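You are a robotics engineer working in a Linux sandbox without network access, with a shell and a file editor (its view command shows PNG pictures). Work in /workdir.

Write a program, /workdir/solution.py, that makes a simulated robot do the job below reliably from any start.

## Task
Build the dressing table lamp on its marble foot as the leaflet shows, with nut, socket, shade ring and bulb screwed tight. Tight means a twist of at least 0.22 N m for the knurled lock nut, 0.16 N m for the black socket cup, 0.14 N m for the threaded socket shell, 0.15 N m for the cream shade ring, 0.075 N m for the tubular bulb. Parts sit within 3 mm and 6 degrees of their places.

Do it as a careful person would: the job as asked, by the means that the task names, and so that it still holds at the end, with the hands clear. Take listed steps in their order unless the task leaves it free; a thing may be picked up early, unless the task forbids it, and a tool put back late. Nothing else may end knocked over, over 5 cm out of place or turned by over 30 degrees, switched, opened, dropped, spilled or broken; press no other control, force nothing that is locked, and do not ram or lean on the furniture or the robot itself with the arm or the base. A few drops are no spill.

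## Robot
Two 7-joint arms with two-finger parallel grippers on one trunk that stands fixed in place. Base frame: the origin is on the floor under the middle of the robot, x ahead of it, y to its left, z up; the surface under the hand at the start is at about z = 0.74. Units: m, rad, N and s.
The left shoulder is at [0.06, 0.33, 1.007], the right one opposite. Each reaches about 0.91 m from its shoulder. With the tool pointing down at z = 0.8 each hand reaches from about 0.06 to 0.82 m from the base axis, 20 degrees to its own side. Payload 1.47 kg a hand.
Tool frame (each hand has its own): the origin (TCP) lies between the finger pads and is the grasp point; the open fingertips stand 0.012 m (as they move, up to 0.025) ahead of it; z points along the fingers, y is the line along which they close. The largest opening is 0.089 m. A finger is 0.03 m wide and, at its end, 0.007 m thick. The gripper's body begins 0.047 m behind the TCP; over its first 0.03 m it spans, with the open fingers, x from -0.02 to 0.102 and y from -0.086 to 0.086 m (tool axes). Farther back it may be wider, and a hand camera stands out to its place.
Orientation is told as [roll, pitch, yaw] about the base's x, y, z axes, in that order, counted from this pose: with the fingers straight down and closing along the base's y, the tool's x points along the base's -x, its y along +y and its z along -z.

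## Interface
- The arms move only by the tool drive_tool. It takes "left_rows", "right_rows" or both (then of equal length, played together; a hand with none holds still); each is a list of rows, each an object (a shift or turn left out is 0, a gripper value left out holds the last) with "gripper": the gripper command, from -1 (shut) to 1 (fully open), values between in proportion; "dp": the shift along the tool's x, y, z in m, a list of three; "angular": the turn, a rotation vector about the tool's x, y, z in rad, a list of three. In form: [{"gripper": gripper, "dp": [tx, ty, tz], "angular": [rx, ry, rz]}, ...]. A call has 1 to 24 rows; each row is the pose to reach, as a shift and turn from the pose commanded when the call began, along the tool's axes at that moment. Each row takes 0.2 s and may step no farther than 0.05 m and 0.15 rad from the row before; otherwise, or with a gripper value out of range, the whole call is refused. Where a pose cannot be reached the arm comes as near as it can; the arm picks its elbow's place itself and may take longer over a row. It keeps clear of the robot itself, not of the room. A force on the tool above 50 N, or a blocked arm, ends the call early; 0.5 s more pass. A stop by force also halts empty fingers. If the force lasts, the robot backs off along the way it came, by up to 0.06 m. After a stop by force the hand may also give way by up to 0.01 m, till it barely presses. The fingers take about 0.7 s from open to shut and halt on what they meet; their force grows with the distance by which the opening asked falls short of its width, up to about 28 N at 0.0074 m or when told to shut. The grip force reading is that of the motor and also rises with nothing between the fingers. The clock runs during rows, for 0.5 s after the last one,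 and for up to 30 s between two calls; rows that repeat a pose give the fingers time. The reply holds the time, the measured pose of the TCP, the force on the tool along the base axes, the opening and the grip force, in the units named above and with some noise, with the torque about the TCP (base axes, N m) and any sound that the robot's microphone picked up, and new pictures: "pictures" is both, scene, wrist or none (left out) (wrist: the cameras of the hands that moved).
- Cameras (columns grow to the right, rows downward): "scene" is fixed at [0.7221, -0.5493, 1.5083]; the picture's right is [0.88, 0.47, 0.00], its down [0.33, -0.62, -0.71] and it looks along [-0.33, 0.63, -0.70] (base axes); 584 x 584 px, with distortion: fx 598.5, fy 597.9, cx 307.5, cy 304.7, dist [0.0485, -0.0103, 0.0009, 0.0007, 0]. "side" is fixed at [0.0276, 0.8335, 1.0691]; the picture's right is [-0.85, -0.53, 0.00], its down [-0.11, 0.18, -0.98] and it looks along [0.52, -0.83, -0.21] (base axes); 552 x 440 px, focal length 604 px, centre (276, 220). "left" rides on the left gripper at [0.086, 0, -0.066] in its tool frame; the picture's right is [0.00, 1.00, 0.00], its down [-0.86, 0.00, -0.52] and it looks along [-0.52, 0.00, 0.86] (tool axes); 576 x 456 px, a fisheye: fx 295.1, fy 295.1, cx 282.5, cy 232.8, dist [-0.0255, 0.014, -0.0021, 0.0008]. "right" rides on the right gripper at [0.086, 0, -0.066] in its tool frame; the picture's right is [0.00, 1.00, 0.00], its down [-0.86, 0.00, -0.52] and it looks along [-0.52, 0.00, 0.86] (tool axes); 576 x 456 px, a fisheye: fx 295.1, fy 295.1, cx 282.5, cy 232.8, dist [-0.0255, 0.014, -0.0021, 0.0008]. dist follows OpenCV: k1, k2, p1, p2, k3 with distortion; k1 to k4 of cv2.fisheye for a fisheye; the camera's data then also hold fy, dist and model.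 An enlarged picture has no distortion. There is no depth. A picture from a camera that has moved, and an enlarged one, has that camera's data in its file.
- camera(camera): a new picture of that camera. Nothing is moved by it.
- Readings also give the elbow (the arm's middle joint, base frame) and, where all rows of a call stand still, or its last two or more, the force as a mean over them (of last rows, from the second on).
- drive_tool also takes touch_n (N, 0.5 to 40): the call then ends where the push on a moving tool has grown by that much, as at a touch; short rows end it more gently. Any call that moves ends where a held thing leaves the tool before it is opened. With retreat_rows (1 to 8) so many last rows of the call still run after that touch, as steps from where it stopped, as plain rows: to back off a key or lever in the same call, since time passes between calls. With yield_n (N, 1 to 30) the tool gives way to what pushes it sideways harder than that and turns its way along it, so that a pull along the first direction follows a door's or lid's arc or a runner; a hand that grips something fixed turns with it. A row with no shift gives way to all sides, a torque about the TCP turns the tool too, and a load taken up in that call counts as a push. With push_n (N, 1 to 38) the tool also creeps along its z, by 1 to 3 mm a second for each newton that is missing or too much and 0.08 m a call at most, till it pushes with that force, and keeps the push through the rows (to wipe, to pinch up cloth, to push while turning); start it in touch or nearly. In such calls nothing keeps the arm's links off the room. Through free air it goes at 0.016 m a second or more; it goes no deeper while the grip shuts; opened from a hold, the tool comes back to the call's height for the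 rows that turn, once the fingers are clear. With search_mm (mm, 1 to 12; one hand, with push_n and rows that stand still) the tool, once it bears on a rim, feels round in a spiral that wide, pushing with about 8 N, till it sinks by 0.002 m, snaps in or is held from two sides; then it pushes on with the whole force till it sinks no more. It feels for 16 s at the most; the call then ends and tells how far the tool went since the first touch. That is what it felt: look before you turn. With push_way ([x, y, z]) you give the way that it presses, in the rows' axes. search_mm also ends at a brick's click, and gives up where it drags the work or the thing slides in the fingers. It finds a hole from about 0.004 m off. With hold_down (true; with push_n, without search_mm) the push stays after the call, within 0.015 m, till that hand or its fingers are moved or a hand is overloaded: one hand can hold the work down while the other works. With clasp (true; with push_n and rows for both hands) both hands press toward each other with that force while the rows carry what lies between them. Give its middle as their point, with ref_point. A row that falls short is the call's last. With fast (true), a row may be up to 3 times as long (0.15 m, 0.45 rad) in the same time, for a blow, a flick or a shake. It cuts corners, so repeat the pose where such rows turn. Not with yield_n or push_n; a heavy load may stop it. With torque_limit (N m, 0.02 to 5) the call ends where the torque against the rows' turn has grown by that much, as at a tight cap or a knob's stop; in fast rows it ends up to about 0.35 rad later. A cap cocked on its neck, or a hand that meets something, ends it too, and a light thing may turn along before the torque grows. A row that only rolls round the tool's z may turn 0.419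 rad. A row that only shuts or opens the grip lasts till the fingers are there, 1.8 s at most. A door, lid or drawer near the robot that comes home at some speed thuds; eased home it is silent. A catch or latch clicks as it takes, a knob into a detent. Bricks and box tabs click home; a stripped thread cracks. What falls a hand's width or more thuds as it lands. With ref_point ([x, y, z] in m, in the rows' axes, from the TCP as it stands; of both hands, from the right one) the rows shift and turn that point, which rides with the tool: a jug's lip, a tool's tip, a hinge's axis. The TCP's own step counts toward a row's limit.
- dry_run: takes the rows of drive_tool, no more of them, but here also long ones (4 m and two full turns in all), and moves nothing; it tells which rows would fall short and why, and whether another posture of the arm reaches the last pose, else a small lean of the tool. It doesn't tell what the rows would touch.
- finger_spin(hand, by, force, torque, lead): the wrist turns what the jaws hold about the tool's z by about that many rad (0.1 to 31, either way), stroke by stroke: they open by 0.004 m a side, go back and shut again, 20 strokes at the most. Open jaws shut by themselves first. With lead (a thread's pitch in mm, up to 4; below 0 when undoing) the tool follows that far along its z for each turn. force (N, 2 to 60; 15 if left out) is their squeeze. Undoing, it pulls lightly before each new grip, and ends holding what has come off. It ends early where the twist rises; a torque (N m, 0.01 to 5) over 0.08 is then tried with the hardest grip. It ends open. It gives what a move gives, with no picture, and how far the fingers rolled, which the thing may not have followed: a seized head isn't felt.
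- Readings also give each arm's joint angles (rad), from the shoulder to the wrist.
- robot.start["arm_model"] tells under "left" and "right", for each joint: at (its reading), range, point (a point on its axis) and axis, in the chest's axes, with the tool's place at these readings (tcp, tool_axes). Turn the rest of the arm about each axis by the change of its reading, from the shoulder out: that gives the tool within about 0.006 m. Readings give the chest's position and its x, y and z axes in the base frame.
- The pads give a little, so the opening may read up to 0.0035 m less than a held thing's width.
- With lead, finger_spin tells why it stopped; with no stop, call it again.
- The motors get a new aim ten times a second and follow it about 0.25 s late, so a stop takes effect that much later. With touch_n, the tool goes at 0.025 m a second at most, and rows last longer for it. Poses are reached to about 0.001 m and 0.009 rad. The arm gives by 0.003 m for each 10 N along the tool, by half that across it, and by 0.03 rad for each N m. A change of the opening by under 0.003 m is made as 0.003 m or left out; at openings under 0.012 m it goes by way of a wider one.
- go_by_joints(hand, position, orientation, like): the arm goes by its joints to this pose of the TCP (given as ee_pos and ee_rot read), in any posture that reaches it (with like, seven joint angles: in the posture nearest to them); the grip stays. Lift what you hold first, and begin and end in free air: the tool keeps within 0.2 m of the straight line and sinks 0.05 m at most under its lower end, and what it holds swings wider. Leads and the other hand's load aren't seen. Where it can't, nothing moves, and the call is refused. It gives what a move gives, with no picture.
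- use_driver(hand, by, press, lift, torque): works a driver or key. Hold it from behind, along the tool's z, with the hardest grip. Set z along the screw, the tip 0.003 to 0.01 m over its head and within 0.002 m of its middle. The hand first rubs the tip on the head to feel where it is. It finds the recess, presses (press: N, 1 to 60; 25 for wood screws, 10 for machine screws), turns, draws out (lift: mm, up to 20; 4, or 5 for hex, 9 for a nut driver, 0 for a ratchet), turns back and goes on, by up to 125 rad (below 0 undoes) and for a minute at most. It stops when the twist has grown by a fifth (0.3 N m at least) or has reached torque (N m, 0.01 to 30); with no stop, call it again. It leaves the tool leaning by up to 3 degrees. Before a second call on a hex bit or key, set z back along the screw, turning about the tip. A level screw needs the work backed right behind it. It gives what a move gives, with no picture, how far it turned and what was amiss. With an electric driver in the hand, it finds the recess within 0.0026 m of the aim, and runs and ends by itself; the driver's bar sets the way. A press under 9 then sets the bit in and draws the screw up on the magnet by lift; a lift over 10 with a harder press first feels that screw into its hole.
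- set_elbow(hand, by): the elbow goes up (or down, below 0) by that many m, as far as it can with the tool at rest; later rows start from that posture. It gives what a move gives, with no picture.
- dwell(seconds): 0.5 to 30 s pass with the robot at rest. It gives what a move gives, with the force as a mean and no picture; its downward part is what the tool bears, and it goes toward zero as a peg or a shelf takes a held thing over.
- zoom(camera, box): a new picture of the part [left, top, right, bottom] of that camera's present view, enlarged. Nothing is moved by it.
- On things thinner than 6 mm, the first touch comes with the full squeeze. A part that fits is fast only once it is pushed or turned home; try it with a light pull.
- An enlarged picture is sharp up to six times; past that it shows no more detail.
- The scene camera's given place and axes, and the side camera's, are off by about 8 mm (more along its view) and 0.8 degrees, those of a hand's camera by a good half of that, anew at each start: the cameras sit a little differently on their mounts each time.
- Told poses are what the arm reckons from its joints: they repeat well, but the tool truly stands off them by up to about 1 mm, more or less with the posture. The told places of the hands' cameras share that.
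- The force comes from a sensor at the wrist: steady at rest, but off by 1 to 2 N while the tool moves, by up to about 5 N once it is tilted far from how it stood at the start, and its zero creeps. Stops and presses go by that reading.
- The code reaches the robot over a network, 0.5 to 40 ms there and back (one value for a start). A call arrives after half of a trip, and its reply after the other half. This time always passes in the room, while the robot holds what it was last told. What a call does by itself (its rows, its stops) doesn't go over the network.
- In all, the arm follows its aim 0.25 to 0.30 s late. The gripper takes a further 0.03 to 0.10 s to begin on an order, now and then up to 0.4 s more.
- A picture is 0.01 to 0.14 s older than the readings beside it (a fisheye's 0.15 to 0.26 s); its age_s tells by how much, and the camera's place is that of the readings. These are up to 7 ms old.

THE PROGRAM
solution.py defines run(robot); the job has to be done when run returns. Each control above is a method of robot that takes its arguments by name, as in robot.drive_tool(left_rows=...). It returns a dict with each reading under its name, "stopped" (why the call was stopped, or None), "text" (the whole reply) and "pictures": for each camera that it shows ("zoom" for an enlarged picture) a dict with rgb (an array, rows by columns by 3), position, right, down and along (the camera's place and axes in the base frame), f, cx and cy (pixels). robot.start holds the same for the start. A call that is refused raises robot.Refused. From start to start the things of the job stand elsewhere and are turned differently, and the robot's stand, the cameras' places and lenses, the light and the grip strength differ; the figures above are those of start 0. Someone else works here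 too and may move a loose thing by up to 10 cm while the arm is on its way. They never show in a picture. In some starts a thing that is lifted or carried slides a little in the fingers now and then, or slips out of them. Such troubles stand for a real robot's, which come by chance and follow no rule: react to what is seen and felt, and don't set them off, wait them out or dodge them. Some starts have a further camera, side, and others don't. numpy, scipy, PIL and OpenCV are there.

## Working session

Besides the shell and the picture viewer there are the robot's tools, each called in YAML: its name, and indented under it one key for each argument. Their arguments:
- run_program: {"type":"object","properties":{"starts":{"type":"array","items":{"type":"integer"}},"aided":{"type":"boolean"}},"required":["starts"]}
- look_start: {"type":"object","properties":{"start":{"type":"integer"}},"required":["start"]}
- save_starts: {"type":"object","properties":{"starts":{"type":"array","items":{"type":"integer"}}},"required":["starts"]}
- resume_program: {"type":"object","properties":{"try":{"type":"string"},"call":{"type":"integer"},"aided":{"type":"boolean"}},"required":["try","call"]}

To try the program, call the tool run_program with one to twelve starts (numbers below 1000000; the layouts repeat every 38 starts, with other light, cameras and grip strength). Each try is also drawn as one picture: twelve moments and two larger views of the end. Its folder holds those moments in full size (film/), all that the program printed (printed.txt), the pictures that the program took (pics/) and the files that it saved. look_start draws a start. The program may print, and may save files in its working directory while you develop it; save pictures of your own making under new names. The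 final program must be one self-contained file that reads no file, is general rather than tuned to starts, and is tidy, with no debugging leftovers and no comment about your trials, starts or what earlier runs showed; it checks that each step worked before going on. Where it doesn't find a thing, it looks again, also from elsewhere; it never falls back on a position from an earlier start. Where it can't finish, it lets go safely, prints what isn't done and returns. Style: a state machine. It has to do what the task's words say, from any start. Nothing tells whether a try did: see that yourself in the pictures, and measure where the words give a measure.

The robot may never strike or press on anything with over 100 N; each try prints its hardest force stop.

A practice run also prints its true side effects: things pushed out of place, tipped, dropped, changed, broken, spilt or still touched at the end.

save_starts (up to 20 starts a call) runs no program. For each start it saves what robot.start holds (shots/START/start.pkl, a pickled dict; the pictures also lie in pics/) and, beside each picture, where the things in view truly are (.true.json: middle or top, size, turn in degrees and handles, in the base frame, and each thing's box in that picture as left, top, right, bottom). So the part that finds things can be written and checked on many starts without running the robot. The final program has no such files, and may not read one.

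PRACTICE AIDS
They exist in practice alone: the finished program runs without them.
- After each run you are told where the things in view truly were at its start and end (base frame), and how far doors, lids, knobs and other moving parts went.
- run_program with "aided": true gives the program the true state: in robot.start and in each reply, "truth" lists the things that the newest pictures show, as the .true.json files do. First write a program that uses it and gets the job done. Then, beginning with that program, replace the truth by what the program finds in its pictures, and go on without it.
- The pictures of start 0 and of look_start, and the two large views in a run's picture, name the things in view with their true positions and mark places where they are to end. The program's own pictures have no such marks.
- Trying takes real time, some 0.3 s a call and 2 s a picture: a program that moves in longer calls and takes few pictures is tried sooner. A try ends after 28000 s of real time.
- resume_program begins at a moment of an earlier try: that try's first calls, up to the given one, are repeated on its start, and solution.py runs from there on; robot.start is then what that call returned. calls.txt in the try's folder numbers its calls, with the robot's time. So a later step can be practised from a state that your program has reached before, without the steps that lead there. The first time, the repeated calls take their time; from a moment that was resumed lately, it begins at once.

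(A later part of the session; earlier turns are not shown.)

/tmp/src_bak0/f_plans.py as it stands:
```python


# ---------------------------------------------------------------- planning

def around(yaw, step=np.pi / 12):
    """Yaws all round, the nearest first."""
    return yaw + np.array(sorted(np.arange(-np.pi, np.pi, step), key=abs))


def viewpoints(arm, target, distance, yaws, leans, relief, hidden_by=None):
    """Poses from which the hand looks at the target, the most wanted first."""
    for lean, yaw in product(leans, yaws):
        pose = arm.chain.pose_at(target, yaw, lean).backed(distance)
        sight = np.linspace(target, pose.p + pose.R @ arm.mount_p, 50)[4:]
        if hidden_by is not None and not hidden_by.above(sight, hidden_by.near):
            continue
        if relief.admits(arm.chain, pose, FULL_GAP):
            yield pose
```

```bash
cd /workdir; cat src/c_sight.py src/c_tell.py src/d_arm.py
```

```text
# ---------------------------------------------------------------- the table seen from above

WOOD_HUE, MAT_HUE = np.array([0.11, -0.22]), np.array([-0.135, 0.06])
CELL = 0.002
CORNER = np.array([0.06, -0.72])
CELLS = CORNER + CELL * np.moveaxis(np.indices((470, 720)), 0, -1)


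def cell_of(points):
    cells = np.round((points[..., :2] - CORNER) / CELL).astype(int)
    return (np.clip(cells[..., 0], 0, CELLS.shape[0] - 1),
            np.clip(cells[..., 1], 0, CELLS.shape[1] - 1))


def disc(radius):
    width = 2 * round(radius / CELL) + 1
    return cv2.getStructuringElement(cv2.MORPH_ELLIPSE, (width, width))


def grown(mask, by):
    """The mask widened by that much, or narrowed if it is below zero."""
    if by < 0:
        return ~grown(~mask, -by)
    return cv2.distanceTransform((~mask).astype(np.uint8), cv2.DIST_L2, 5) * CELL <= by


def patches(mask):
    """The connected patches of a mask, the largest first."""
    labels, n = ndimage.label(mask)
    sizes = np.bincount(labels.ravel())[1:]
    return [labels == i + 1 for i in np.argsort(-sizes)[:40]]


def filled(mask, outline=cv2.convexHull):
    """The area inside an outline drawn round the mask."""
    area = np.zeros(mask.shape, np.uint8)
    if mask.any():
        corners = outline(cv2.findNonZero(mask.astype(np.uint8)))
        cv2.fillConvexPoly(area, np.round(corners * 8.0).astype(np.int32), 1, shift=3)
    return area > 0


def hue_of(tones):
    """How much redder and how much bluer than green: shade leaves that as it is."""
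    return tones[..., [0, 2]] - tones[..., [1]]


def unlike(tones, ground):
    """Where the hue differs from that of the ground round about, or the brightness sharply."""
    looks = np.dstack([hue_of(tones), tones[..., 1]])
    weight = cv2.blur(ground.astype(np.float32), (41, 41))[..., None]
    usual = cv2.blur(looks * ground[..., None], (41, 41)) + 0.02 * np.median(looks[ground], axis=0)
    off = looks - usual / (weight + 0.02)
    sharp = cv2.morphologyEx(tones[..., 1], cv2.MORPH_GRADIENT, disc(0.003)) > 0.25
    return ((np.hypot(off[..., 0], off[..., 1]) > 0.085) | (off[..., 2] > 0.4)
            | (sharp & (off[..., 2] < -0.3)))


class PlanView:
    """A wide picture laid on the table: where it shows mat, bare ground and other things."""

    def __init__(self, view):
        places = np.dstack([CELLS, np.full(CELLS.shape[:2], MAT_Z)])
        self.view, self.pixels = view, view.project(places).astype(np.float32)
        self.seen = view.shows(places)
        tones = cv2.remap(view.tones, self.pixels, None, cv2.INTER_LINEAR)
        hue, light = hue_of(tones), tones[..., 1]
        warmth = hue[..., 0] - hue[..., 1]
        wood = self._like(hue, light, self.seen & (warmth > np.percentile(warmth[self.seen], 85) - 0.12))
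        self.cast = np.median(hue[wood], axis=0) - WOOD_HUE
        mat = self._like(hue, light, np.linalg.norm(hue - self.cast - MAT_HUE, axis=2) < 0.06)
        self.mat = filled(patches(grown(grown(mat, -0.002), 0.002))[0])
        broad = [p for p in patches(grown(wood, -0.004)) if p.sum() * CELL ** 2 > 0.003]
        self.table = filled(self.mat | grown(np.any(broad, axis=0), 0.004))
        odd = np.where(self.mat, unlike(tones, mat & self.mat), unlike(tones, wood & ~self.mat))
        border = grown(self.mat, 0.007) & ~grown(self.mat, -0.003)
        odd &= self.seen & grown(self.table, -0.004) & ~border
        odd = ndimage.binary_fill_holes(grown(grown(odd, 0.006), -0.006))
        self.odd = grown(grown(odd, -0.004), 0.004)
        self.bare = self.seen & self.table & ~self.odd

    def _like(self, hue, light, sample):
        """The cells that look like most of the sample, in light or half shade."""
        sample = sample & self.seen & (light > np.log(90))
        if sample.sum() * CELL ** 2 < 0.01:
            raise Trouble("the mat and the table are not in view")
        return (self.seen & (np.linalg.norm(hue - np.median(hue[sample], axis=0), axis=2) < 0.11)
                & (np.abs(light - np.median(light[sample]) + 0.1) < 0.45))

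    def covered(self, thing):
        """The cells that the thing hides in this picture."""
        mask = thing.cover(self.view).astype(np.uint8)
        return cv2.remap(mask, self.pixels, None, cv2.INTER_NEAREST) > 0


# ---------------------------------------------------------------- telling things apart

def axes_at(*tilts):
    """Directions about 15 degrees apart at these tilts (degrees)."""
    return [np.sin(tilt) * heading(yaw) + np.cos(tilt) * UP for tilt in np.radians(tilts)
            for yaw in np.linspace(0, 2 * np.pi, 1 + int(24 * np.sin(tilt)), endpoint=False)]


STANDING, ANY_WAY = [UP, -UP], axes_at(*range(0, 181, 15))
COLOURS = {"brass": ((0.1, -0.42, 0.0), (0.17, 0.28, 2.0)),
           "teal": ((-0.6, 0.02, 0.0), (0.35, 0.15, 2.0)),
           "walnut": ((0.15, -0.08, -0.4), (0.15, 0.12, 1.0)),
           "pink": ((0.2, 0.06, 0.2), (0.17, 0.09, 1.0)),
           "steel": ((-0.05, 0.02, 0.0), (0.11, 0.1, 2.0)),
           "black": ((-0.04, 0.03, -0.6), (0.09, 0.09, 0.9)),
           "white": ((-0.03, -0.03, 0.35), (0.1, 0.11, 0.7)),
           "amber": ((0.24, -0.45, 0.0), (0.15, 0.25, 1.0)),
           "beech": ((0.06, -0.19, 0.3), (0.09, 0.09, 1.0))}


@lru_cache(maxsize=None)
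def sketch(shape, slant, distance):
    eye = distance * np.array([np.sin(slant), 0, np.cos(slant)])
    return shape.edges(eye, max(0.002, shape.size / 12))


def resting(thing, eye, level):
    """The thing, slid along the line of sight till its lowest point is at that level."""
    sight = (eye - thing.p) / (eye - thing.p)[2]
    return thing.moved(sight * (level - thing.points[:, 2].min()))


def unsteadiness(thing, ground):
    """How deep it sinks into the ground, and how far its middle lies outside what it rests on."""
    points = thing.points
    levels = [ground[cell_of(points + 0.003 * heading(yaw))] for yaw in np.arange(4) * np.pi / 2]
    sunk = max(0.0, np.max(np.min(levels, axis=0) - points[:, 2]))
    gaps = points[:, 2] - np.max(levels, axis=0)
    support = cv2.convexHull(np.float32(1000 * points[gaps < max(gaps.min(), 0) + 0.002, :2]))
    outside = -cv2.pointPolygonTest(support, (1000 * thing.p[:2]).tolist(), True) / 1000
    return sunk + max(0.0, gaps.min()) + max(0.0, outside)


class Search:
    """Slides sketches of shapes over a picture's edges, up to span from a point."""

    PIXEL = 0.0009
    WAYS = 8

    def __init__(self, view, point, span, size):
        self.eye, self.point = view.p, point
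        self.far = np.linalg.norm(point - view.p)
        self.axes = frame_about(unit(point - view.p))
        self.span, self.size = int(span / self.PIXEL), int(1.3 * size / self.PIXEL)
        half = self.span + self.size
        grid = (np.moveaxis(np.indices((4 * half + 1,) * 2), 0, -1) / 2 - half) * self.PIXEL
        tones = cv2.remap(view.tones, view.project(point + grid @ self.axes[:, :2].T).astype(
            np.float32), None, cv2.INTER_LINEAR, borderMode=cv2.BORDER_REPLICATE)
        du, dv = np.gradient(cv2.GaussianBlur(tones, (0, 0), 0.8), axis=(0, 1))
        maps = []
        for way in np.arange(self.WAYS) * np.pi / self.WAYS:
            across = np.sum((dv * np.cos(way) - du * np.sin(way)) ** 2, axis=2)
            along = np.sum((du * np.cos(way) + dv * np.sin(way)) ** 2, axis=2)
            strength = (across / (across + 0.04 ** 2 + 4 * along)).astype(np.float32)
            maps.append(cv2.GaussianBlur(strength, (0, 0), 1.5)[::2, ::2])
        self.windows = np.lib.stride_tricks.sliding_window_view(
            np.array(maps), (2 * self.span + 1,) * 2, axis=(1, 2))

    def place(self, shape, axis, level):
        """Where the shape fits best, with its axis that way and resting at that level."""
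        back = -self.axes[:, 2]
        R = frame_about(axis, back)
        rise = level - np.min(shape.points @ R[2]) - self.point[2]
        far = self.far - rise / back[2]
        slant = np.arccos(np.clip(axis @ back, -1, 1))
        places, directions, outer = sketch(shape, round(slant * 16) / 16,
                                           1.25 ** round(np.log(far) / np.log(1.25)))
        places, directions = (v @ R.T @ self.axes for v in (places, directions))
        at = places[:, :2] / (far + places[:, 2:]) * self.far / self.PIXEL
        u, v = np.clip(np.round(at).astype(int) + self.size, 0, 2 * self.size).T
        way = np.round(np.arctan2(directions[:, 1], directions[:, 0]) * self.WAYS / np.pi)
        weight = np.where(outer, 1, 0.5).astype(np.float32)
        scores = np.tensordot(weight / weight.sum(), self.windows[way.astype(int) % self.WAYS, u, v], 1)
        shift = (np.array(np.unravel_index(scores.argmax(), scores.shape)) - self.span) * self.PIXEL
        p = self.eye + self.axes @ np.r_[shift, self.far] * far / self.far
        return Thing(shape, p, R, float(scores.max()))


def best_spin(thing, views, others=()):
    """The thing, turned about its axis so that its square fits best."""
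    if thing.shape.square is None:
        return thing
    spins = [thing.moved(0, thing.R[:, 2] * angle) for angle in np.radians(np.arange(0, 90, 6))]
    return max(spins, key=lambda spin: sum(EdgeTrace(spin, view, 0.0015, others).match()
                                           for view in views))


def refine(thing, view, level, others=()):
    """Fits a thing to one picture, on the footing that it rests at that level."""
    sight = frame_about(unit(view.p - thing.p))
    for reach in (0.004, 0.002):
        thing = resting(thing, view.p, level)
        if reach < 0.004:
            thing = best_spin(thing, [view], others)
        slack = (0.02, 0.02, 0.0002) + ((1e-5,) * 3 if thing.is_flat else (0.3,) * 3)
        thing = fit(thing, [view], reach, slack, sight, others)
        if thing.is_flat:
            thing = thing.aligned(UP * np.sign(thing.R[2, 2]))
    return thing


def colour_seen(thing, view):
    """Its middling hue in the picture, and how much lighter it is than its surroundings."""
    sight = frame_about(unit(thing.p - view.p))
    across = np.linspace(-1, 1, 21) * thing.shape.size
    behind = thing.p + np.array(list(product(across, across, across[-1:]))) @ sight.T
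    tones = cv2.remap(view.tones, view.project(behind)[None].astype(np.float32), None,
                      cv2.INTER_LINEAR, borderMode=cv2.BORDER_REPLICATE)[0]
    on = thing.blocks(behind, view.p)
    return np.r_[np.median(hue_of(tones[on]), axis=0) - view.cast,
                 np.median(tones[on, 1]) - np.median(tones[~on, 1])]


def off_colour(thing, view):
    """By how many spreads its colour in the picture lies outside the range of its material."""
    middle, spread = COLOURS[thing.shape.colour]
    return max(0.0, np.linalg.norm((colour_seen(thing, view) - middle) / spread) - 1)


def recognise(view, point, shapes, axes, ground, others=(), span=0.03):
    """The likeliest of these shapes near the point, each with its axis along one of the axes."""
    search = Search(view, point, span, max(shape.size for shape in shapes))
    guesses = []
    for shape in shapes:
        placed = [search.place(shape, axis, ground[cell_of(point)]) for axis in axes
                  if axis[2] > -0.01 or not shape.symmetric]
        guesses += sorted(placed, key=lambda thing: -thing.match)[:5]
    guesses.sort(key=lambda thing: 0.1 * off_colour(thing, view) - thing.match)
    found = [refine(guess, view, level, others) for guess in guesses[:4 + len(axes) // 25]
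             for level in np.unique(ground[cell_of(guess.p + 1.5 * (guess.points - guess.p))])]
    for thing in found:
        thing.match -= (0.25 * off_colour(thing, view) + min(0.2, 25 * unsteadiness(thing, ground))
                        + 0.08 * (thing.shape.height < 0.02 and thing.tilt > 1.2))
    return sorted(found, key=lambda thing: -thing.match)


# ---------------------------------------------------------------- the arms

def hand_boxes(gap):
    """Corners of boxes round the gripper: first four for the fingers, last two for the camera."""
    side, tip = 500 * gap, 1000 * tip_reach(gap)
    finger = np.array([[(-15, 0, -38), (15, 7, 0)], [(-11, 0, -45), (11, 13, -10)],
                       [(-12, 0, -60), (12, 27, -36)], [(-10, 0, -90), (10, 48, -56)]])
    fingers = [(box + [0, side, tip]) * [1, sign, 1] for box in finger for sign in (1, -1)]
    body = [[(-22, -52, -80), (30, 52, -45)], [(-58, -52, -180), (38, 52, -80)],
            [(30, -8, -125), (80, 8, -92)], [(76, -14, -95), (104, 14, -65)]]
    return np.sort(np.concatenate([fingers, body]), axis=1) / 1000


@lru_cache(maxsize=None)
def hand_points(gap):
    """Points on the fingers' ends, and on the rest of the gripper, in the tool's frame."""
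    def skin(boxes, spacing):
        points = []
        for low, high in boxes:
            lines = [np.linspace(a, b, int((b - a) / spacing) + 2) for a, b in zip(low, high)]
            grid = np.stack(np.meshgrid(*lines), axis=-1).reshape(-1, 3)
            points.append(grid[((grid == low) | (grid == high)).any(axis=1)])
        return np.vstack(points)

    boxes = hand_boxes(gap)
    return skin(boxes[:4], 0.005), skin(boxes[4:], 0.015)


@dataclass
class Hand:
    """A gripper as it stood for a picture."""
    p: np.ndarray
    R: np.ndarray
    gap: float

    def blocks(self, points, eye):
        eye, way = (eye - self.p) @ self.R, (points - eye) @ self.R + 1e-9
        hidden = np.zeros(len(points), bool)
        for low, high in hand_boxes(self.gap)[:-2]:
            a, b = (low - 0.0015 - eye) / way, (high + 0.0015 - eye) / way
            enters, leaves = np.minimum(a, b).max(axis=1), np.maximum(a, b).min(axis=1)
            hidden |= (enters < leaves) & (enters > 0) & (enters < 0.9)
        return hidden


class Kinematics:
    """An arm's chain, to tell in advance what it reaches in an easy posture."""

    def __init__(self, model, chest):
        self.at = np.array(model["at"])
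        self.limits = np.array(model["range"])
        self.points = np.array(model["point"]) + chest
        self.axes = unit(model["axis"])
        self.tcp = np.array(model["tcp"]) + chest
        self.tool = Rotation.from_matrix(np.array(model["tool_axes"]).T).as_matrix()
        self.shoulder = self.points[0]
        self.sense = np.sign(self.axes[0, 2])

    def forward(self, q):
        R, t, points, axes = np.eye(3), np.zeros(3), [], []
        for point, axis, angle in zip(self.points, self.axes, q - self.at):
            points.append(R @ point + t)
            axes.append(R @ axis)
            step = turn(axis * angle)
            t, R = t + R @ (point - step @ point), R @ step
        return R @ self.tcp + t, R @ self.tool, np.array(points), np.array(axes)

    def bearing(self, p):
        return np.arctan2(p[1] - self.shoulder[1], p[0] - self.shoulder[0])

    def pose_at(self, p, yaw, lean=0.0, roll=0.0):
        """The pose with that yaw, by whole turns, which leaves the wrist nearest to its middle."""
        middle = self.bearing(p) + np.pi
        return Pose(p, middle + wrap(yaw - middle), lean, roll)

    def solve(self, pose, margin=0.12):
        """Joint angles for the pose with the elbow up, or None if near a limit."""
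        R, bearing = pose.R, self.bearing(pose.p)
        q = np.array([self.sense * bearing, 0.3, 0, 1.8, 0, 1.0,
                      self.sense * (bearing + np.pi - pose.yaw)])
        low, high = self.limits[:, 0] + margin, self.limits[:, 1] - margin
        low[3] = 0.62
        for i in range(30):
            q = np.clip(q, low, high)
            p_now, R_now, points, axes = self.forward(q)
            miss = np.r_[pose.p - p_now, 0.3 * cv2.Rodrigues(R @ R_now.T)[0].ravel()]
            if i > 5 and np.linalg.norm(miss) < 5e-4:
                return q
            jac = np.vstack([np.cross(axes, p_now - points).T, 0.3 * axes.T])
            inverse = jac.T @ np.linalg.inv(jac @ jac.T + 1e-4 * np.eye(6))
            step = inverse @ miss
            if i < 20:
                step -= (np.eye(7) - inverse @ jac)[:, 2] * 0.5 * q[2]
            q = q + step * min(1.0, 0.4 / (np.abs(step).max() + 1e-9))
        return None


def strain(q):
    """How near a posture is to a stretched or folded arm, or to a straight or wound-up wrist."""
    return np.maximum([1.1 - q[3], q[3] - 2.55, 0.45 - abs(q[5]), abs(q[6]) - 2.7], 0).sum()


class Arm:
    """One arm with its gripper and hand camera."""

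    def __init__(self, robot, side, readings):
        self.robot, self.side, self.readings = robot, side, readings
        self.chain = Kinematics(robot.start["arm_model"][side], robot.start["chest position"])
        self.lens = {k: v for k, v in robot.start["pictures"][side].items() if k != "rgb"}
        self.mount_error = np.zeros(6)
        self.cast = 0.0
        self.load = None
        self.outwards = np.sign(self.chain.shoulder[1])
        self.home = self.chain.pose_at(np.array([0.3, 0.52 * self.outwards, 1.1]), np.pi)
        told = View(self.lens, self.mount_error)
        self.mount_p, self.mount_R = self.R.T @ (told.p - self.p), self.R.T @ told.R

    def call(self, control, **arguments):
        try:
            reply = getattr(self.robot, control)(**arguments)
        except self.robot.Refused as refusal:
            raise Refusal(f"{control} was refused: {refusal}") from None
        self.readings.update(reply)
        return reply

    def read(self, name):
        return np.array(self.readings[f"{self.side}_{name}"], float)

    @property
    def p(self):
        return self.read("ee_pos")

    @property
    def R(self):
        return Rotation.from_euler("xyz", self.read("ee_rot")).as_matrix() @ TOOL_DOWN

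    @property
    def gap(self):
        return float(self.read("finger_gap"))

    @property
    def pose(self):
        yaw, lean, roll = attitude_of(self.R)
        wound = (self.chain.bearing(self.p) + np.pi
                 - self.chain.sense * self.read("joint angles")[6])
        return Pose(self.p, wound + wrap(yaw - wound), lean, roll)

    @property
    def is_home(self):
        return np.linalg.norm(self.p - self.home.p) < 0.02

    @property
    def is_holding(self):
        return bool(self.load) and -0.005 < self.gap - self.load.shape.width < 0.003

    def drive(self, rows, **options):
        return self.call("drive_tool", **{f"{self.side}_rows": rows}, **options)

    def move(self, goal, step=0.04, **options):
        """Goes straight to the goal. Returns whether a touch that was asked for stopped it."""
        start = self.pose
        angle = np.abs(goal.attitude - start.attitude).sum()
        n = int(max(np.linalg.norm(goal.p - start.p) / step, angle / 0.125)) + 1
        path = [start.towards(goal, (i + 1) / n) for i in range(n)]
        if "touch_n" not in options:
            path += [goal] * 2
        for first in range(0, len(path), 24):
            p, R = self.p, self.R
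            rows = [{"dp": (R.T @ (way.p - p)).tolist(), "angular": turn_between(R, way.R).tolist()}
                    for way in path[first:first + 24]]
            stopped = self.drive(rows, **options)["stopped"]
            if stopped and "as much as was asked" in stopped:
                return True
            if stopped:
                raise Trouble(stopped)
        if np.linalg.norm(goal.p - self.p) > 0.006:
            raise Trouble(f"the {self.side} arm fell short")
        return False

    def settle(self, goal):
        """Goes to a goal near by, and makes up for what the arm falls short of it."""
        for _ in range(3):
            self.move(goal, 0.02)
            if np.linalg.norm(goal.p - self.p) < 0.0003:
                break

    def set_gap(self, gap):
        self.drive([{"gripper": 2 * min(gap / FULL_GAP, 1.0) - 1}])

    def swing(self, pose):
        """Goes to the pose by the joints, into the easy posture."""
        self._swing(pose.p, pose.R, self.chain.solve(pose), splits=2)

    def _swing(self, p, R, q, splits):
        angles = Rotation.from_matrix(R @ TOOL_DOWN).as_euler("xyz")
        try:
            stopped = self.call("go_by_joints", hand=self.side, position=p.tolist(),
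                                orientation=angles.tolist(), like=q.tolist())["stopped"]
        except Refusal:
            if not splits:
                raise
            halfway = (self.read("joint angles") + q) / 2
            self._swing(*self.chain.forward(halfway)[:2], halfway, splits - 1)
            self._swing(p, R, q, splits - 1)
        else:
            if stopped:
                raise Trouble(stopped)

    def route(self, goal, relief, gap):
        """Poses over the start, on the way and over the goal, as low as leaves room."""
        start = self.pose
        points = np.vstack([*hand_points(round(gap, 3)),
                            *([self.load.points] if self.load else [])])

        def is_free(a, b):
            way = np.linspace(a, b, int(np.abs(a - b).max() / 0.04) + 2)
            return all(relief.passes(self.chain, q, points) for q in way)

        def over(pose):
            for rise in np.arange(0, 0.36, 0.025):
                raised = pose.shifted(UP * rise)
                q = self.chain.solve(raised)
                if q is not None and relief.passes(self.chain, q, points):
                    yield raised, q

        first, last = list(over(start)), list(over(goal))
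        drift = self.read("joint angles") - first[0][1] if first else 0
        if np.abs(drift).max() > 0.5:
            first = [(pose, q + drift) for pose, q in first]
        pairs = sorted(product(first, last), key=lambda pair: (
            max(pair[0][0].p[2], pair[1][0].p[2]), -min(pair[0][0].p[2], pair[1][0].p[2])))
        for (a, qa), (b, qb) in pairs:
            if is_free(qa, qb):
                return [a, b]
        halfway = start.towards(goal, 0.5)
        for inwards in (0.0, 0.2, 0.4):
            via = halfway.shifted(inwards * (self.chain.shoulder - halfway.p)).at_height(1.16)
            q = self.chain.solve(via)
            ends = [next((pose for pose, at in poses if is_free(at, q)), None)
                    for poses in (first, last) if q is not None]
            if ends and all(ends):
                return [ends[0], via, ends[1]]
        raise Trouble(f"no free way for the {self.side} arm")

    def travel(self, goal, relief, gap=None):
        """Goes up, over and down to the goal; the fingers take the gap before coming down."""
        first, *rest = self.route(goal, relief, max(gap or 0, self.gap))
        if first.p[2] > self.p[2] + 0.005:
            self.move(first)
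        for pose in rest:
            self.swing(pose)
        if gap and abs(gap - self.gap) > 0.002:
            self.set_gap(gap)
        self.move(goal)

    def camera_at(self, p, R):
        """The hand camera as it stands with the tool at p, R, without a picture."""
        axes = R @ self.mount_R
        lens = dict(self.lens, position=p + R @ self.mount_p,
                    right=axes[:, 0], down=axes[:, 1], along=axes[:, 2])
        return View(lens, self.mount_error)

    def view(self, picture):
        return View(picture, self.mount_error, Hand(self.p, self.R, self.gap), self.cast)

    def plan_view(self):
        plan = PlanView(self.view(self.call("camera", camera=self.side)["pictures"][self.side]))
        self.cast = plan.cast
        return plan

    def zoom(self, centre, radius):
        """An enlarged picture of the ball of that radius about centre."""
        camera = self.camera_at(self.p, self.R)
        across = frame_about(unit(centre - camera.p))
        around = np.linspace(0, 2 * np.pi, 12, endpoint=False)
        rim = centre + radius * np.stack([np.cos(around), np.sin(around)], 1) @ across[:, :2].T
        pixels = camera.project(rim)
        size = np.array(self.robot.start["pictures"][self.side]["rgb"].shape[1::-1])
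        low = np.clip(pixels.min(0), 0, size - 24).astype(int)
        high = np.clip(pixels.max(0), low + 24, size).astype(int)
        reply = self.call("zoom", camera=self.side, box=[*low.tolist(), *high.tolist()])
        return self.view(reply["pictures"]["zoom"])
```

```bash
cd /workdir; cat src/e_bench.py src/f_plans.py src/g_look.py
```

```text
# ---------------------------------------------------------------- what stands where

class Relief:
    """The heights that a hand has to keep above; things count as wider by the margin."""

    def __init__(self, ground, heights, margin):
        self.close = np.maximum(cv2.dilate(ground, disc(0.002)), cv2.dilate(heights, disc(margin)))
        self.near = cv2.dilate(self.close, disc(0.006)) + 0.003
        self.far = cv2.dilate(self.near, np.ones((19, 19), np.uint8)) + 0.018
        self.arm_room = cv2.dilate(self.near, np.ones((45, 45), np.uint8)) + 0.05

    @staticmethod
    def above(points, heights):
        return bool(np.all(points[:, 2] > heights[cell_of(points)]))

    def clears(self, pose, gap):
        """Whether the hand fits there, and so may come straight down to there."""
        fingers, rest = hand_points(round(gap, 3))
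        R = pose.R
        return (self.above(pose.p + fingers @ R.T, self.close)
                and self.above(pose.p + rest @ R.T, self.near))

    def clears_arm(self, chain, q):
        p, R, joints, _ = chain.forward(q)
        links = np.linspace([joints[3], joints[4], joints[6]],
                            [joints[4], joints[6], p - 0.19 * R[:, 2]], 6).reshape(-1, 3)
        other_shoulder = chain.shoulder[:2] * (1, -1)
        return (np.linalg.norm(links[:, :2] - other_shoulder, axis=1).min() > 0.21
                and self.above(links, self.arm_room))

    def passes(self, chain, q, points):
        """Whether the arm, and these points of the tool's frame, have room to swing by."""
        p, R, _, _ = chain.forward(q)
        return self.above(p + points @ R.T, self.far) and self.clears_arm(chain, q)

    def admits(self, chain, pose, gap, most_strain=np.inf):
        """Whether the arm reaches the pose and has room there."""
        q = chain.solve(pose) if self.clears(pose, gap) else None
        return q is not None and strain(q) < most_strain and self.clears_arm(chain, q)


class Bench:
    """The table with its mat, the loose things, and the lamp from its foot upwards."""

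    def __init__(self, shoulders):
        self.shoulders = shoulders
        self.things, self.lamp = [], []
        self.mat_seen, self.mat, self.table, self.bare, self.bulky = np.zeros(
            (5, *CELLS.shape[:2]), bool)

    def take_in(self, plan):
        self.mat_seen |= plan.mat
        self.mat = filled(self.mat_seen, lambda cells: cv2.boxPoints(cv2.minAreaRect(cells)))
        self.table |= plan.table
        self.bare |= plan.bare
        clutter = self.table & ~self.bare & ~self.mat
        self.bulky = clutter & grown(grown(clutter, -0.035), 0.04)

    def missing(self, expected):
        """Those of the expected shapes whose place is not known."""
        left = list(expected)
        for thing in self.things:
            if thing.shape in left:
                left.remove(thing.shape)
        return left

    def forget_moved(self, plan):
        """Drops the things in whose place the picture shows bare ground."""
        def is_gone(thing):
            cells = plan.covered(thing)
            return cells.any() and plan.bare[cells].mean() > 0.5

        self.things = [thing for thing in self.things if not is_gone(thing)]

    def accounted_for(self, plan):
        return np.any([self.bulky, *map(plan.covered, self.things + self.lamp)], axis=0)

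    def spots_to_look_at(self, plan):
        """Cells in the patches that no known thing accounts for, each with a point over it."""
        patchy = plan.odd & ~grown(self.accounted_for(plan), 0.004) & grown(self.mat, 0.25)
        depth = cv2.distanceTransform(patchy.astype(np.uint8), cv2.DIST_L2, 5) * CELL
        while depth.max() > 0.005:
            cell = np.unravel_index(depth.argmax(), depth.shape)
            depth[np.linalg.norm(CELLS - CELLS[cell], axis=2) < 0.035] = 0
            sight = plan.view.p - np.r_[CELLS[cell], MAT_Z]
            yield cell, np.r_[CELLS[cell], MAT_Z] + 0.012 * sight / sight[2]

    def identify(self, plan, zoom, expected):
        """Looks closely at the patches of the plan view, for the expected shapes that are missing."""
        spots = [(cell, point, zoom(point, 0.075)) for cell, point
                 in islice(self.spots_to_look_at(plan), 30 if self.missing(expected) else 0)]
        for axes, least in ((STANDING, 0.67), (ANY_WAY, 0.5)):
            shapes = list(dict.fromkeys(self.missing(expected)))
            taken = self.accounted_for(plan)
            found = [thing for cell, point, view in spots if shapes and not taken[cell]
                     for thing in recognise(view, point, shapes, axes, self.ground,
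                                            self.things + self.lamp)]
            for thing in sorted(found, key=lambda thing: -thing.match - 2 * thing.shape.size):
                cells = plan.covered(thing)
                if (thing.match > least and thing.shape in self.missing(expected)
                        and cells.sum() < 2 * (cells & ~taken).sum()
                        and cells.sum() < 3 * (cells & plan.odd).sum()):
                    self.things.append(thing)
                    taken |= cells

    @property
    def ground(self):
        """The levels on which loose things can rest."""
        ground = np.where(self.mat, MAT_Z, TABLE_Z).astype(np.float32)
        ground[np.linalg.norm(CELLS - self.foot.p[:2], axis=2) < 0.068] = FOOT_Z
        return ground

    @property
    def foot(self):
        return self.lamp[0]

    def place_lamp(self, foot):
        self.lamp = [foot] + [part.moved(foot.p - self.foot.p) for part in self.lamp[1:]]

    def on_lamp(self, height):
        return np.r_[self.foot.p[:2], height]

    @property
    def lamp_top(self):
        return max(thing.points[:, 2].max() for thing in self.lamp)

    def free_spots(self, relief, shape):
        """Places on the mat with room for the shape, the roomiest first."""
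        room = cv2.distanceTransform((relief.close < MAT_Z + 0.001).astype(np.uint8), cv2.DIST_L2, 5)
        room = room * CELL * grown(self.mat, -shape.size - 0.012)
        for _ in range(10):
            cell = np.unravel_index(room.argmax(), room.shape)
            if room[cell] > shape.size + 0.01:
                yield np.r_[CELLS[cell], MAT_Z]
            room[np.linalg.norm(CELLS - CELLS[cell], axis=2) < 0.07] = 0

    def heights(self, without=()):
        """Bulky things count as slopes that rise away from the robot, as the leaflet does."""
        slope = np.minimum(1.5 * CELL * np.cumsum(self.bulky, axis=0), 0.27)
        heights = (TABLE_Z + np.where(self.bulky, 0.008 + slope, 0)).astype(np.float32)
        pieces = [piece for thing in self.things + self.lamp if thing not in without
                  for piece in thing.pieces]
        for piece in sorted(pieces, key=lambda piece: piece[:, 2].max()):
            corners = np.round((piece[:, 1::-1] - CORNER[::-1]) / CELL * 8).astype(np.int32)
            cv2.fillConvexPoly(heights, cv2.convexHull(corners), piece[:, 2].max(), shift=3)
        for shoulder in self.shoulders:
            heights[np.linalg.norm(CELLS - shoulder[:2], axis=2) < 0.08] = shoulder[2] + 0.06
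        return heights

    def relief(self, without=(), margin=0.004):
        return Relief(self.ground, self.heights(without), margin)


# ---------------------------------------------------------------- planning

LEAST_LEAN, MOST_LEAN = -1.25, 0.7
MOUNT_LEANS = (0.0, 0.3, -0.3, 0.55, -0.55, 0.64)
SET_DOWN_LEANS = (0.0, 0.25, -0.25, 0.5, -0.5, 0.38, -0.75, -1.0, -1.1, -1.2)
HOVER = 0.04


@dataclass(frozen=True)
class Leeway:
    """The margin round other things, the fingers' spare opening, and the arm's greatest strain."""
    margin: float
    opening: float
    strain: float = np.inf


AMPLE, FAIR, TIGHT = Leeway(0.007, 0.016, 0.2), Leeway(0.004, 0.012), Leeway(0.002, 0.008)


def around(yaw, step=np.pi / 12):
    """Yaws all round, the nearest first."""
    return yaw + np.array(sorted(np.arange(-np.pi, np.pi, step), key=abs))


def nearest_first(arms, p):
    return sorted(arms, key=lambda arm: np.linalg.norm(p - arm.chain.shoulder))


def viewpoints(arm, target, distance, yaws, leans, relief):
    """Poses from which the hand looks at the target, the most wanted first."""
    for lean, yaw in product(leans, yaws):
        pose = arm.chain.pose_at(target, yaw, lean).backed(distance)
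        if relief.admits(arm.chain, pose, FULL_GAP):
            yield pose


def uprighting(load):
    """The tool's lean and roll at which a thing, given in the tool's frame, stands upright."""
    return -np.arcsin(load.R[0, 2]), np.arctan2(load.R[1, 2], -load.R[2, 2])


def carrying(arm, load, middle, *attitude):
    """The tool's pose that has the middle of its load at that place."""
    pose = arm.chain.pose_at(middle, *attitude)
    return pose.shifted(-pose.R @ load.p)


def square_yaws(load, socket, near):
    """The yaws that line a held square peg up with its socket, the nearest first."""
    peg = tool_frame(0, *uprighting(load)) @ load.R[:, 0]
    yaw = np.arctan2(socket.R[1, 0], socket.R[0, 0]) - np.arctan2(peg[1], peg[0])
    return around(near + wrap(yaw - near, np.pi / 2), np.pi / 2)


def above(pose, thing):
    """The pose, raised till the fingertips are well over the thing."""
    tips = pose.p + fingertips(thing.shape.width) @ pose.R.T
    return pose.shifted(UP * max(0.03, thing.points[:, 2].max() + 0.018 - tips[:, 2].min()))


def landed(pose, load):
    """The pose, lowered till the load or else the fingertips are down on the mat."""
    tips = pose.p + fingertips(load.shape.width) @ pose.R.T
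    lowest = min(load.carried(pose).points[:, 2].min(), tips[:, 2].min() - 0.0008)
    return pose.shifted(UP * (MAT_Z - lowest))


def let_go(thing):
    """How a thing that is let go on the mat comes to rest."""
    if thing.tilt < 0.8:
        thing = thing.aligned(UP)
    return thing.moved(UP * (MAT_Z - thing.points[:, 2].min()))


def fingertips(gap):
    side = gap / 2 + 0.007
    return np.array(list(product((-0.015, 0.015), (-side, side), [tip_reach(gap)])))


def tips_over_underside(load):
    return np.min((fingertips(load.shape.width) - load.p) @ load.R[:, 2]) + load.shape.height / 2


def firmness(load):
    """How far within the pads the best stretch of a held thing's band lies."""
    low, high = load.shape.band
    band = load.p + np.arange(low, high + 1e-4, 0.001)[:, None] * load.R[:, 2]
    inside = np.minimum(0.015 - np.abs(band[:, 0]), tip_reach(load.shape.width) - band[:, 2])
    inside = np.sort(np.clip(inside, 0, 0.008))
    return inside[-10:].mean() + 0.1 * inside.mean() - 0.02 * abs(band[:, 0].mean())


@lru_cache(maxsize=None)
def holds(shape, upright):
    """Ways to hold a shape that stands upright at that lean of the tool, the firmest first."""
    R, boxes = tool_frame(0, upright).T, hand_boxes(shape.width + 0.002)[:-3]

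    def has_room(load):
        points = load.points[:, None]
        return not np.all((points > boxes[:, 0]) & (points < boxes[:, 1]), axis=2).any()

    def hold(x, depth):
        load = Thing(shape, (x, 0, tip_reach(shape.width) - depth) - shape.band.mean() * R[:, 2], R)
        return load.moved(R[:, 2] * wrap(tips_over_underside(load), 0.0005))

    loads = [hold(x, depth) for x in np.linspace(-0.01, 0.01, 21)
             for depth in np.arange(-0.002, 0.014, 0.0005)]
    return [load for load in sorted(loads, key=firmness, reverse=True)
            if firmness(load) > 0.0006 and has_room(load)]


def suits(step, load, slack=0.0):
    """Whether a hand that holds the part like this keeps off the lamp and its rod."""
    axis, shape = load.R[:, 2], load.shape
    underside = load.p - axis * shape.height / 2
    rod = np.linspace(underside, underside + max(FOOT.height - 0.003 - step.seat, 0) * axis, 60)
    low, high = hand_boxes(shape.width)[8:].transpose(1, 0, 2)
    room = np.linalg.norm(rod[:, None] - np.clip(rod[:, None], low, high), axis=2).min()
    return tips_over_underside(load) > step.tips - 0.0001 - slack and room > 0.0065 - slack


@lru_cache(maxsize=None)
def holds_to_mount(step):
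    """Leans, the firmest first, each with the holds that suit the step and are firm enough."""
    found = {lean: [load for load in holds(step.shape, lean) if suits(step, load)]
             for lean in MOUNT_LEANS}
    best = {lean: firmness(loads[0]) for lean, loads in found.items() if loads}
    return {lean: [load for load in found[lean] if firmness(load) > 0.45 * max(best.values())]
            for lean in sorted(best, key=lambda lean: -round(best[lean], 3))}


@lru_cache(maxsize=None)
def holds_to_set_down(shape, lean, slant):
    """The holds in which the shape, at that slant, meets the ground before the fingers do."""
    up = tool_frame(0, lean)[2]
    return [load for load in holds(shape, lean + slant)
            if (fingertips(shape.width) @ up).min() > (load.points @ up).min() + 0.0009]


def attitudes(thing, upright, yaw):
    """Ways to turn the tool to the thing for holds with that upright lean, the handiest first."""
    ends = [thing.axis, -thing.axis] if thing.shape.symmetric else [thing.axis]
    frames = [frame_about(end, heading(yaw) if thing.is_flat else UP) for end in ends]
    found = [attitude_of(frame @ tool_frame(spin, upright)) for frame in frames for spin in around(0)]
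    return sorted((way for way in found if LEAST_LEAN < way[1] < MOST_LEAN and abs(way[2]) < 0.65),
                  key=lambda way: awkwardness(way, yaw))


def awkwardness(attitude, yaw):
    return 0.5 * abs(wrap(attitude[0] - yaw)) + abs(attitude[1]) + 2 * abs(attitude[2])


@dataclass
class Grasp:
    """How an arm takes a thing, and where it sets it down if it cannot go straight to the lamp."""
    arm: Arm
    pose: Pose
    load: Thing
    opening: float
    set_down: Pose = None


class Planner:
    """Finds ways to bring one thing to its place on the lamp, other than the shunned grasps."""

    def __init__(self, bench, arms, step, thing=None, leeway=FAIR, shunned=()):
        self.bench, self.arms, self.step, self.shunned = bench, arms, step, shunned
        self.opening, self.most_strain = step.shape.width + leeway.opening, leeway.strain
        self.relief = bench.relief([thing], leeway.margin)
        self.round_lamp = bench.relief([thing, *bench.lamp], leeway.margin)
        self.rise = bench.lamp_top + HOVER + step.shape.height / 2 - step.rest

    def seat_poses(self, arm, load, yaws):
        """Poses in which the arm has its load on the lamp, each with the strain of hovering over."""
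        for yaw in yaws:
            pose = carrying(arm, load, self.bench.on_lamp(self.step.rest), yaw, *uprighting(load))
            if self.round_lamp.admits(arm.chain, pose, self.opening):
                q = arm.chain.solve(pose.shifted(UP * self.rise))
                if q is not None and strain(q) < self.most_strain:
                    yield pose, strain(q)

    def grasp(self, arm, thing, attitude, loads):
        """The firmest of these holds that the hand has room for, if any."""
        R = tool_frame(*attitude)
        if any(old.arm is arm and np.linalg.norm(turn_between(old.pose.R, R)) < 0.5
               for old in self.shunned):
            return None
        places = thing.p - np.reshape([load.p for load in loads], (-1, 3)) @ R.T
        tips = places[:, None] + fingertips(thing.shape.width) @ R.T
        free = np.all(tips[..., 2] > self.relief.close[cell_of(tips)] + 0.0005, axis=1)
        for i in np.flatnonzero(free)[:100:14]:
            pose = carrying(arm, loads[i], thing.p, *attitude)
            if self.relief.clears(pose, self.opening):
                return Grasp(arm, pose, loads[i], self.opening)
        return None

    def reaches(self, arm, pose, thing):
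        return (self.relief.admits(arm.chain, pose, self.opening, self.most_strain)
                and arm.chain.solve(above(pose, thing)) is not None)

    def to_lamp(self, thing):
        """A grasp that takes it straight to the lamp: if it stands, or would not stand set down."""
        if not (thing.is_flat and thing.tilt < 1 or thing.shape is BULB):
            return None
        for (upright, loads), arm in product(holds_to_mount(self.step).items(),
                                             nearest_first(self.arms, thing.p)):
            for attitude in attitudes(thing, upright, arm.pose.yaw) if loads else []:
                grasp = self.grasp(arm, thing, attitude, loads)
                if grasp and self.reaches(arm, grasp.pose, thing):
                    if any(self.seat_poses(arm, grasp.load, around(attitude[0], np.pi / 6))):
                        return grasp
                    break
        return None

    def shifting_grasps(self, thing, slants):
        """Grasps from which it can be set down at one of these slants, each with the lean for it."""
        options = []
        for rank, arm in enumerate(nearest_first(self.arms, thing.p)):
            for lean, slant in product(SET_DOWN_LEANS, slants):
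                loads = holds_to_set_down(thing.shape, lean, slant)
                for attitude in attitudes(thing, lean + slant, arm.pose.yaw) if loads else []:
                    grasp = self.grasp(arm, thing, attitude, loads)
                    if grasp:
                        cost = (rank + abs(lean) + 2.5 * abs(slant) + awkwardness(attitude, arm.pose.yaw)
                                - 1000 * min(firmness(grasp.load), 0.0045))
                        options.append((cost, grasp, lean))
        for _, grasp, lean in sorted(options, key=lambda option: option[0]):
            if self.reaches(grasp.arm, grasp.pose, thing):
                yield grasp, lean

    def set_down_pose(self, arm, load, lean):
        """Where to put the load down at that lean, so that it can be taken on from there."""
        for spot in self.bench.free_spots(self.relief, load.shape):
            for yaw in around(arm.chain.bearing(spot) + np.pi, np.pi / 6):
                pose = landed(carrying(arm, load, spot, yaw, lean), load)
                placed = let_go(load.carried(pose))
                if self.reaches(arm, pose, placed):
                    if self.to_lamp(placed) or (not placed.is_flat
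                                                and any(self.shifting_grasps(placed, [0.0]))):
                        return pose
                    break
        return None

    def to_mat(self, thing, slants):
        """A grasp that takes it to a free spot on the mat."""
        for grasp, lean in islice(self.shifting_grasps(thing, slants), 6):
            grasp.set_down = self.set_down_pose(grasp.arm, grasp.load, lean)
            if grasp.set_down:
                return grasp
        return None

    def to_stand(self, thing):
        """A grasp that stands it up; a squat thing settles by itself from a slant."""
        is_squat = thing.shape.height < thing.shape.radius
        return self.to_mat(thing, (0.0, 0.3, -0.3, 0.55, -0.55) if is_squat else (0.0,))

    def to_lie(self, thing):
        """A grasp that lays it down where there is room to stand it up."""
        return self.to_mat(thing, (np.pi / 2, -np.pi / 2)) if thing.tilt > 1 else None


def plan_grasp(bench, arms, step, thing, shunned):
    """The most direct way with room to spare; a tight one only as a last resort."""
    for leeways in ((AMPLE, FAIR), (TIGHT,)):
        planners = [Planner(bench, arms, step, thing, leeway, shunned) for leeway in leeways]
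        for way, planner in product((Planner.to_lamp, Planner.to_stand, Planner.to_lie), planners):
            grasp = way(planner, thing)
            if grasp:
                return grasp
    return None


# ---------------------------------------------------------------- looking closely

def foot_in(view, point):
    """The foot near the point on the mat, as this one picture shows it."""
    foot = Search(view, point + UP * FOOT.height / 2, 0.04, FOOT.size).place(FOOT, UP, MAT_Z)
    foot = resting(foot, view.p, MAT_Z)
    sight = unit(view.p - foot.p)
    return max((fit(foot.moved(sight * by), [view], slack=(0.02,) * 3 + (1e-5,) * 3)
                for by in (-0.012, 0, 0.012)), key=lambda thing: thing.match)


def fit_mount(arm, foot, views):
    """Fits the camera's place on its mount to views of the foot from all round."""
    height = UP * (MAT_Z + FOOT.height / 2)
    seen = [foot_in(view, foot.p - UP * FOOT.height / 2).p - height for view in views]
    slopes = np.vstack([np.hstack([np.eye(3)[:, :2], -view.R]) for view in views])
    x = np.linalg.lstsq(slopes, np.concatenate(seen), rcond=None)[0]
    arm.mount_error[:3] += x[2:]
    for view in views:
        view.correct(arm.mount_error)
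    foot = Thing(FOOT, height + np.r_[x[:2], 0])
    for reach in (0.004, 0.002):
        foot = fit(foot, views, reach, (0.02, 0.02) + (1e-5,) * 4, mount_error=arm.mount_error)
    return foot


def examine(arm, thing, bench):
    """What really lies where the thing is thought to be, if anything."""
    view = arm.zoom(thing.p, thing.shape.size + 0.022)
    others = [other for other in bench.things + bench.lamp if other is not thing]
    alike = {step.shape for step in LEAFLET} | set(STANDS)
    found = (recognise(view, thing.p, [thing.shape], ANY_WAY, bench.ground, others, 0.015)
             + recognise(view, thing.p, alike, STANDING, bench.ground, others, 0.015))
    best = max(found, key=lambda seen: seen.match + 0.04 * seen.is_flat
               + 0.08 * (seen.shape is thing.shape))
    return best if best.match > 0.45 else None


def search_foot(arm, shape, bench):
    """The thing of that shape that lies on the lamp's foot, as a list of one or none."""
    points = [bench.on_lamp(FOOT_Z + 0.01) + 0.042 * heading(yaw) for yaw in around(0, np.pi / 3)]
    found = [thing for point in points for thing in recognise(
        arm.zoom(point, shape.size + 0.035), point, [shape], ANY_WAY, bench.ground, bench.lamp)]
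    return sorted((thing for thing in found if thing.match > 0.55
                   and 0.015 < np.linalg.norm((thing.p - bench.foot.p)[:2]) < 0.075),
                  key=lambda thing: -thing.match)[:1]


def measure_load(arm):
    """Where the held thing sits in the hand: about where it was taken, unless it has slid."""
    pose = arm.pose
    expected = arm.load.carried(pose)
    view = arm.zoom(expected.p, expected.shape.size + 0.012)
    expected = best_spin(fit(expected, [view], 0.002, (0.002, 0.001, 0.0002) + (0.002,) * 3, pose.R),
                         [view])
    spin = pose.R.T @ expected.axis * 0.1
    firm = fit(expected, [view], 0.002, np.r_[0.003, 0.001, 0.0002, np.abs(spin) + 0.002], pose.R)
    loose = max((fit(expected.moved(-UP * sag), [view], 0.004, (0.01, 0.001, 0.01, 0.1, 0.3, 0.3),
                     pose.R) for sag in (0, 0.004, 0.008)), key=lambda thing: thing.match)
    best = loose if loose.match > firm.match + 0.06 else firm
    if best.match < 0.3:
        raise Trouble(f"the {best.shape.name} is not to be made out in the hand")
    return best.seen_from(pose)


def measure_lamp(arm, thing, lamp):
    """Where a part of the lamp is, on the footing that it stands level at its height."""
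    view = arm.zoom(thing.p, thing.shape.size + 0.012)
    others = [other for other in lamp[1:] if other.shape is not thing.shape]
    others += [arm.load.carried(arm.pose)] if arm.load else []
    slack = (0.005, 0.005, 1e-5, 1e-5, 1e-5, 0.1)
    thing = best_spin(fit(thing, [view], 0.004, slack, others=others), [view], others)
    return fit(thing, [view], 0.002, slack, others=others)
```

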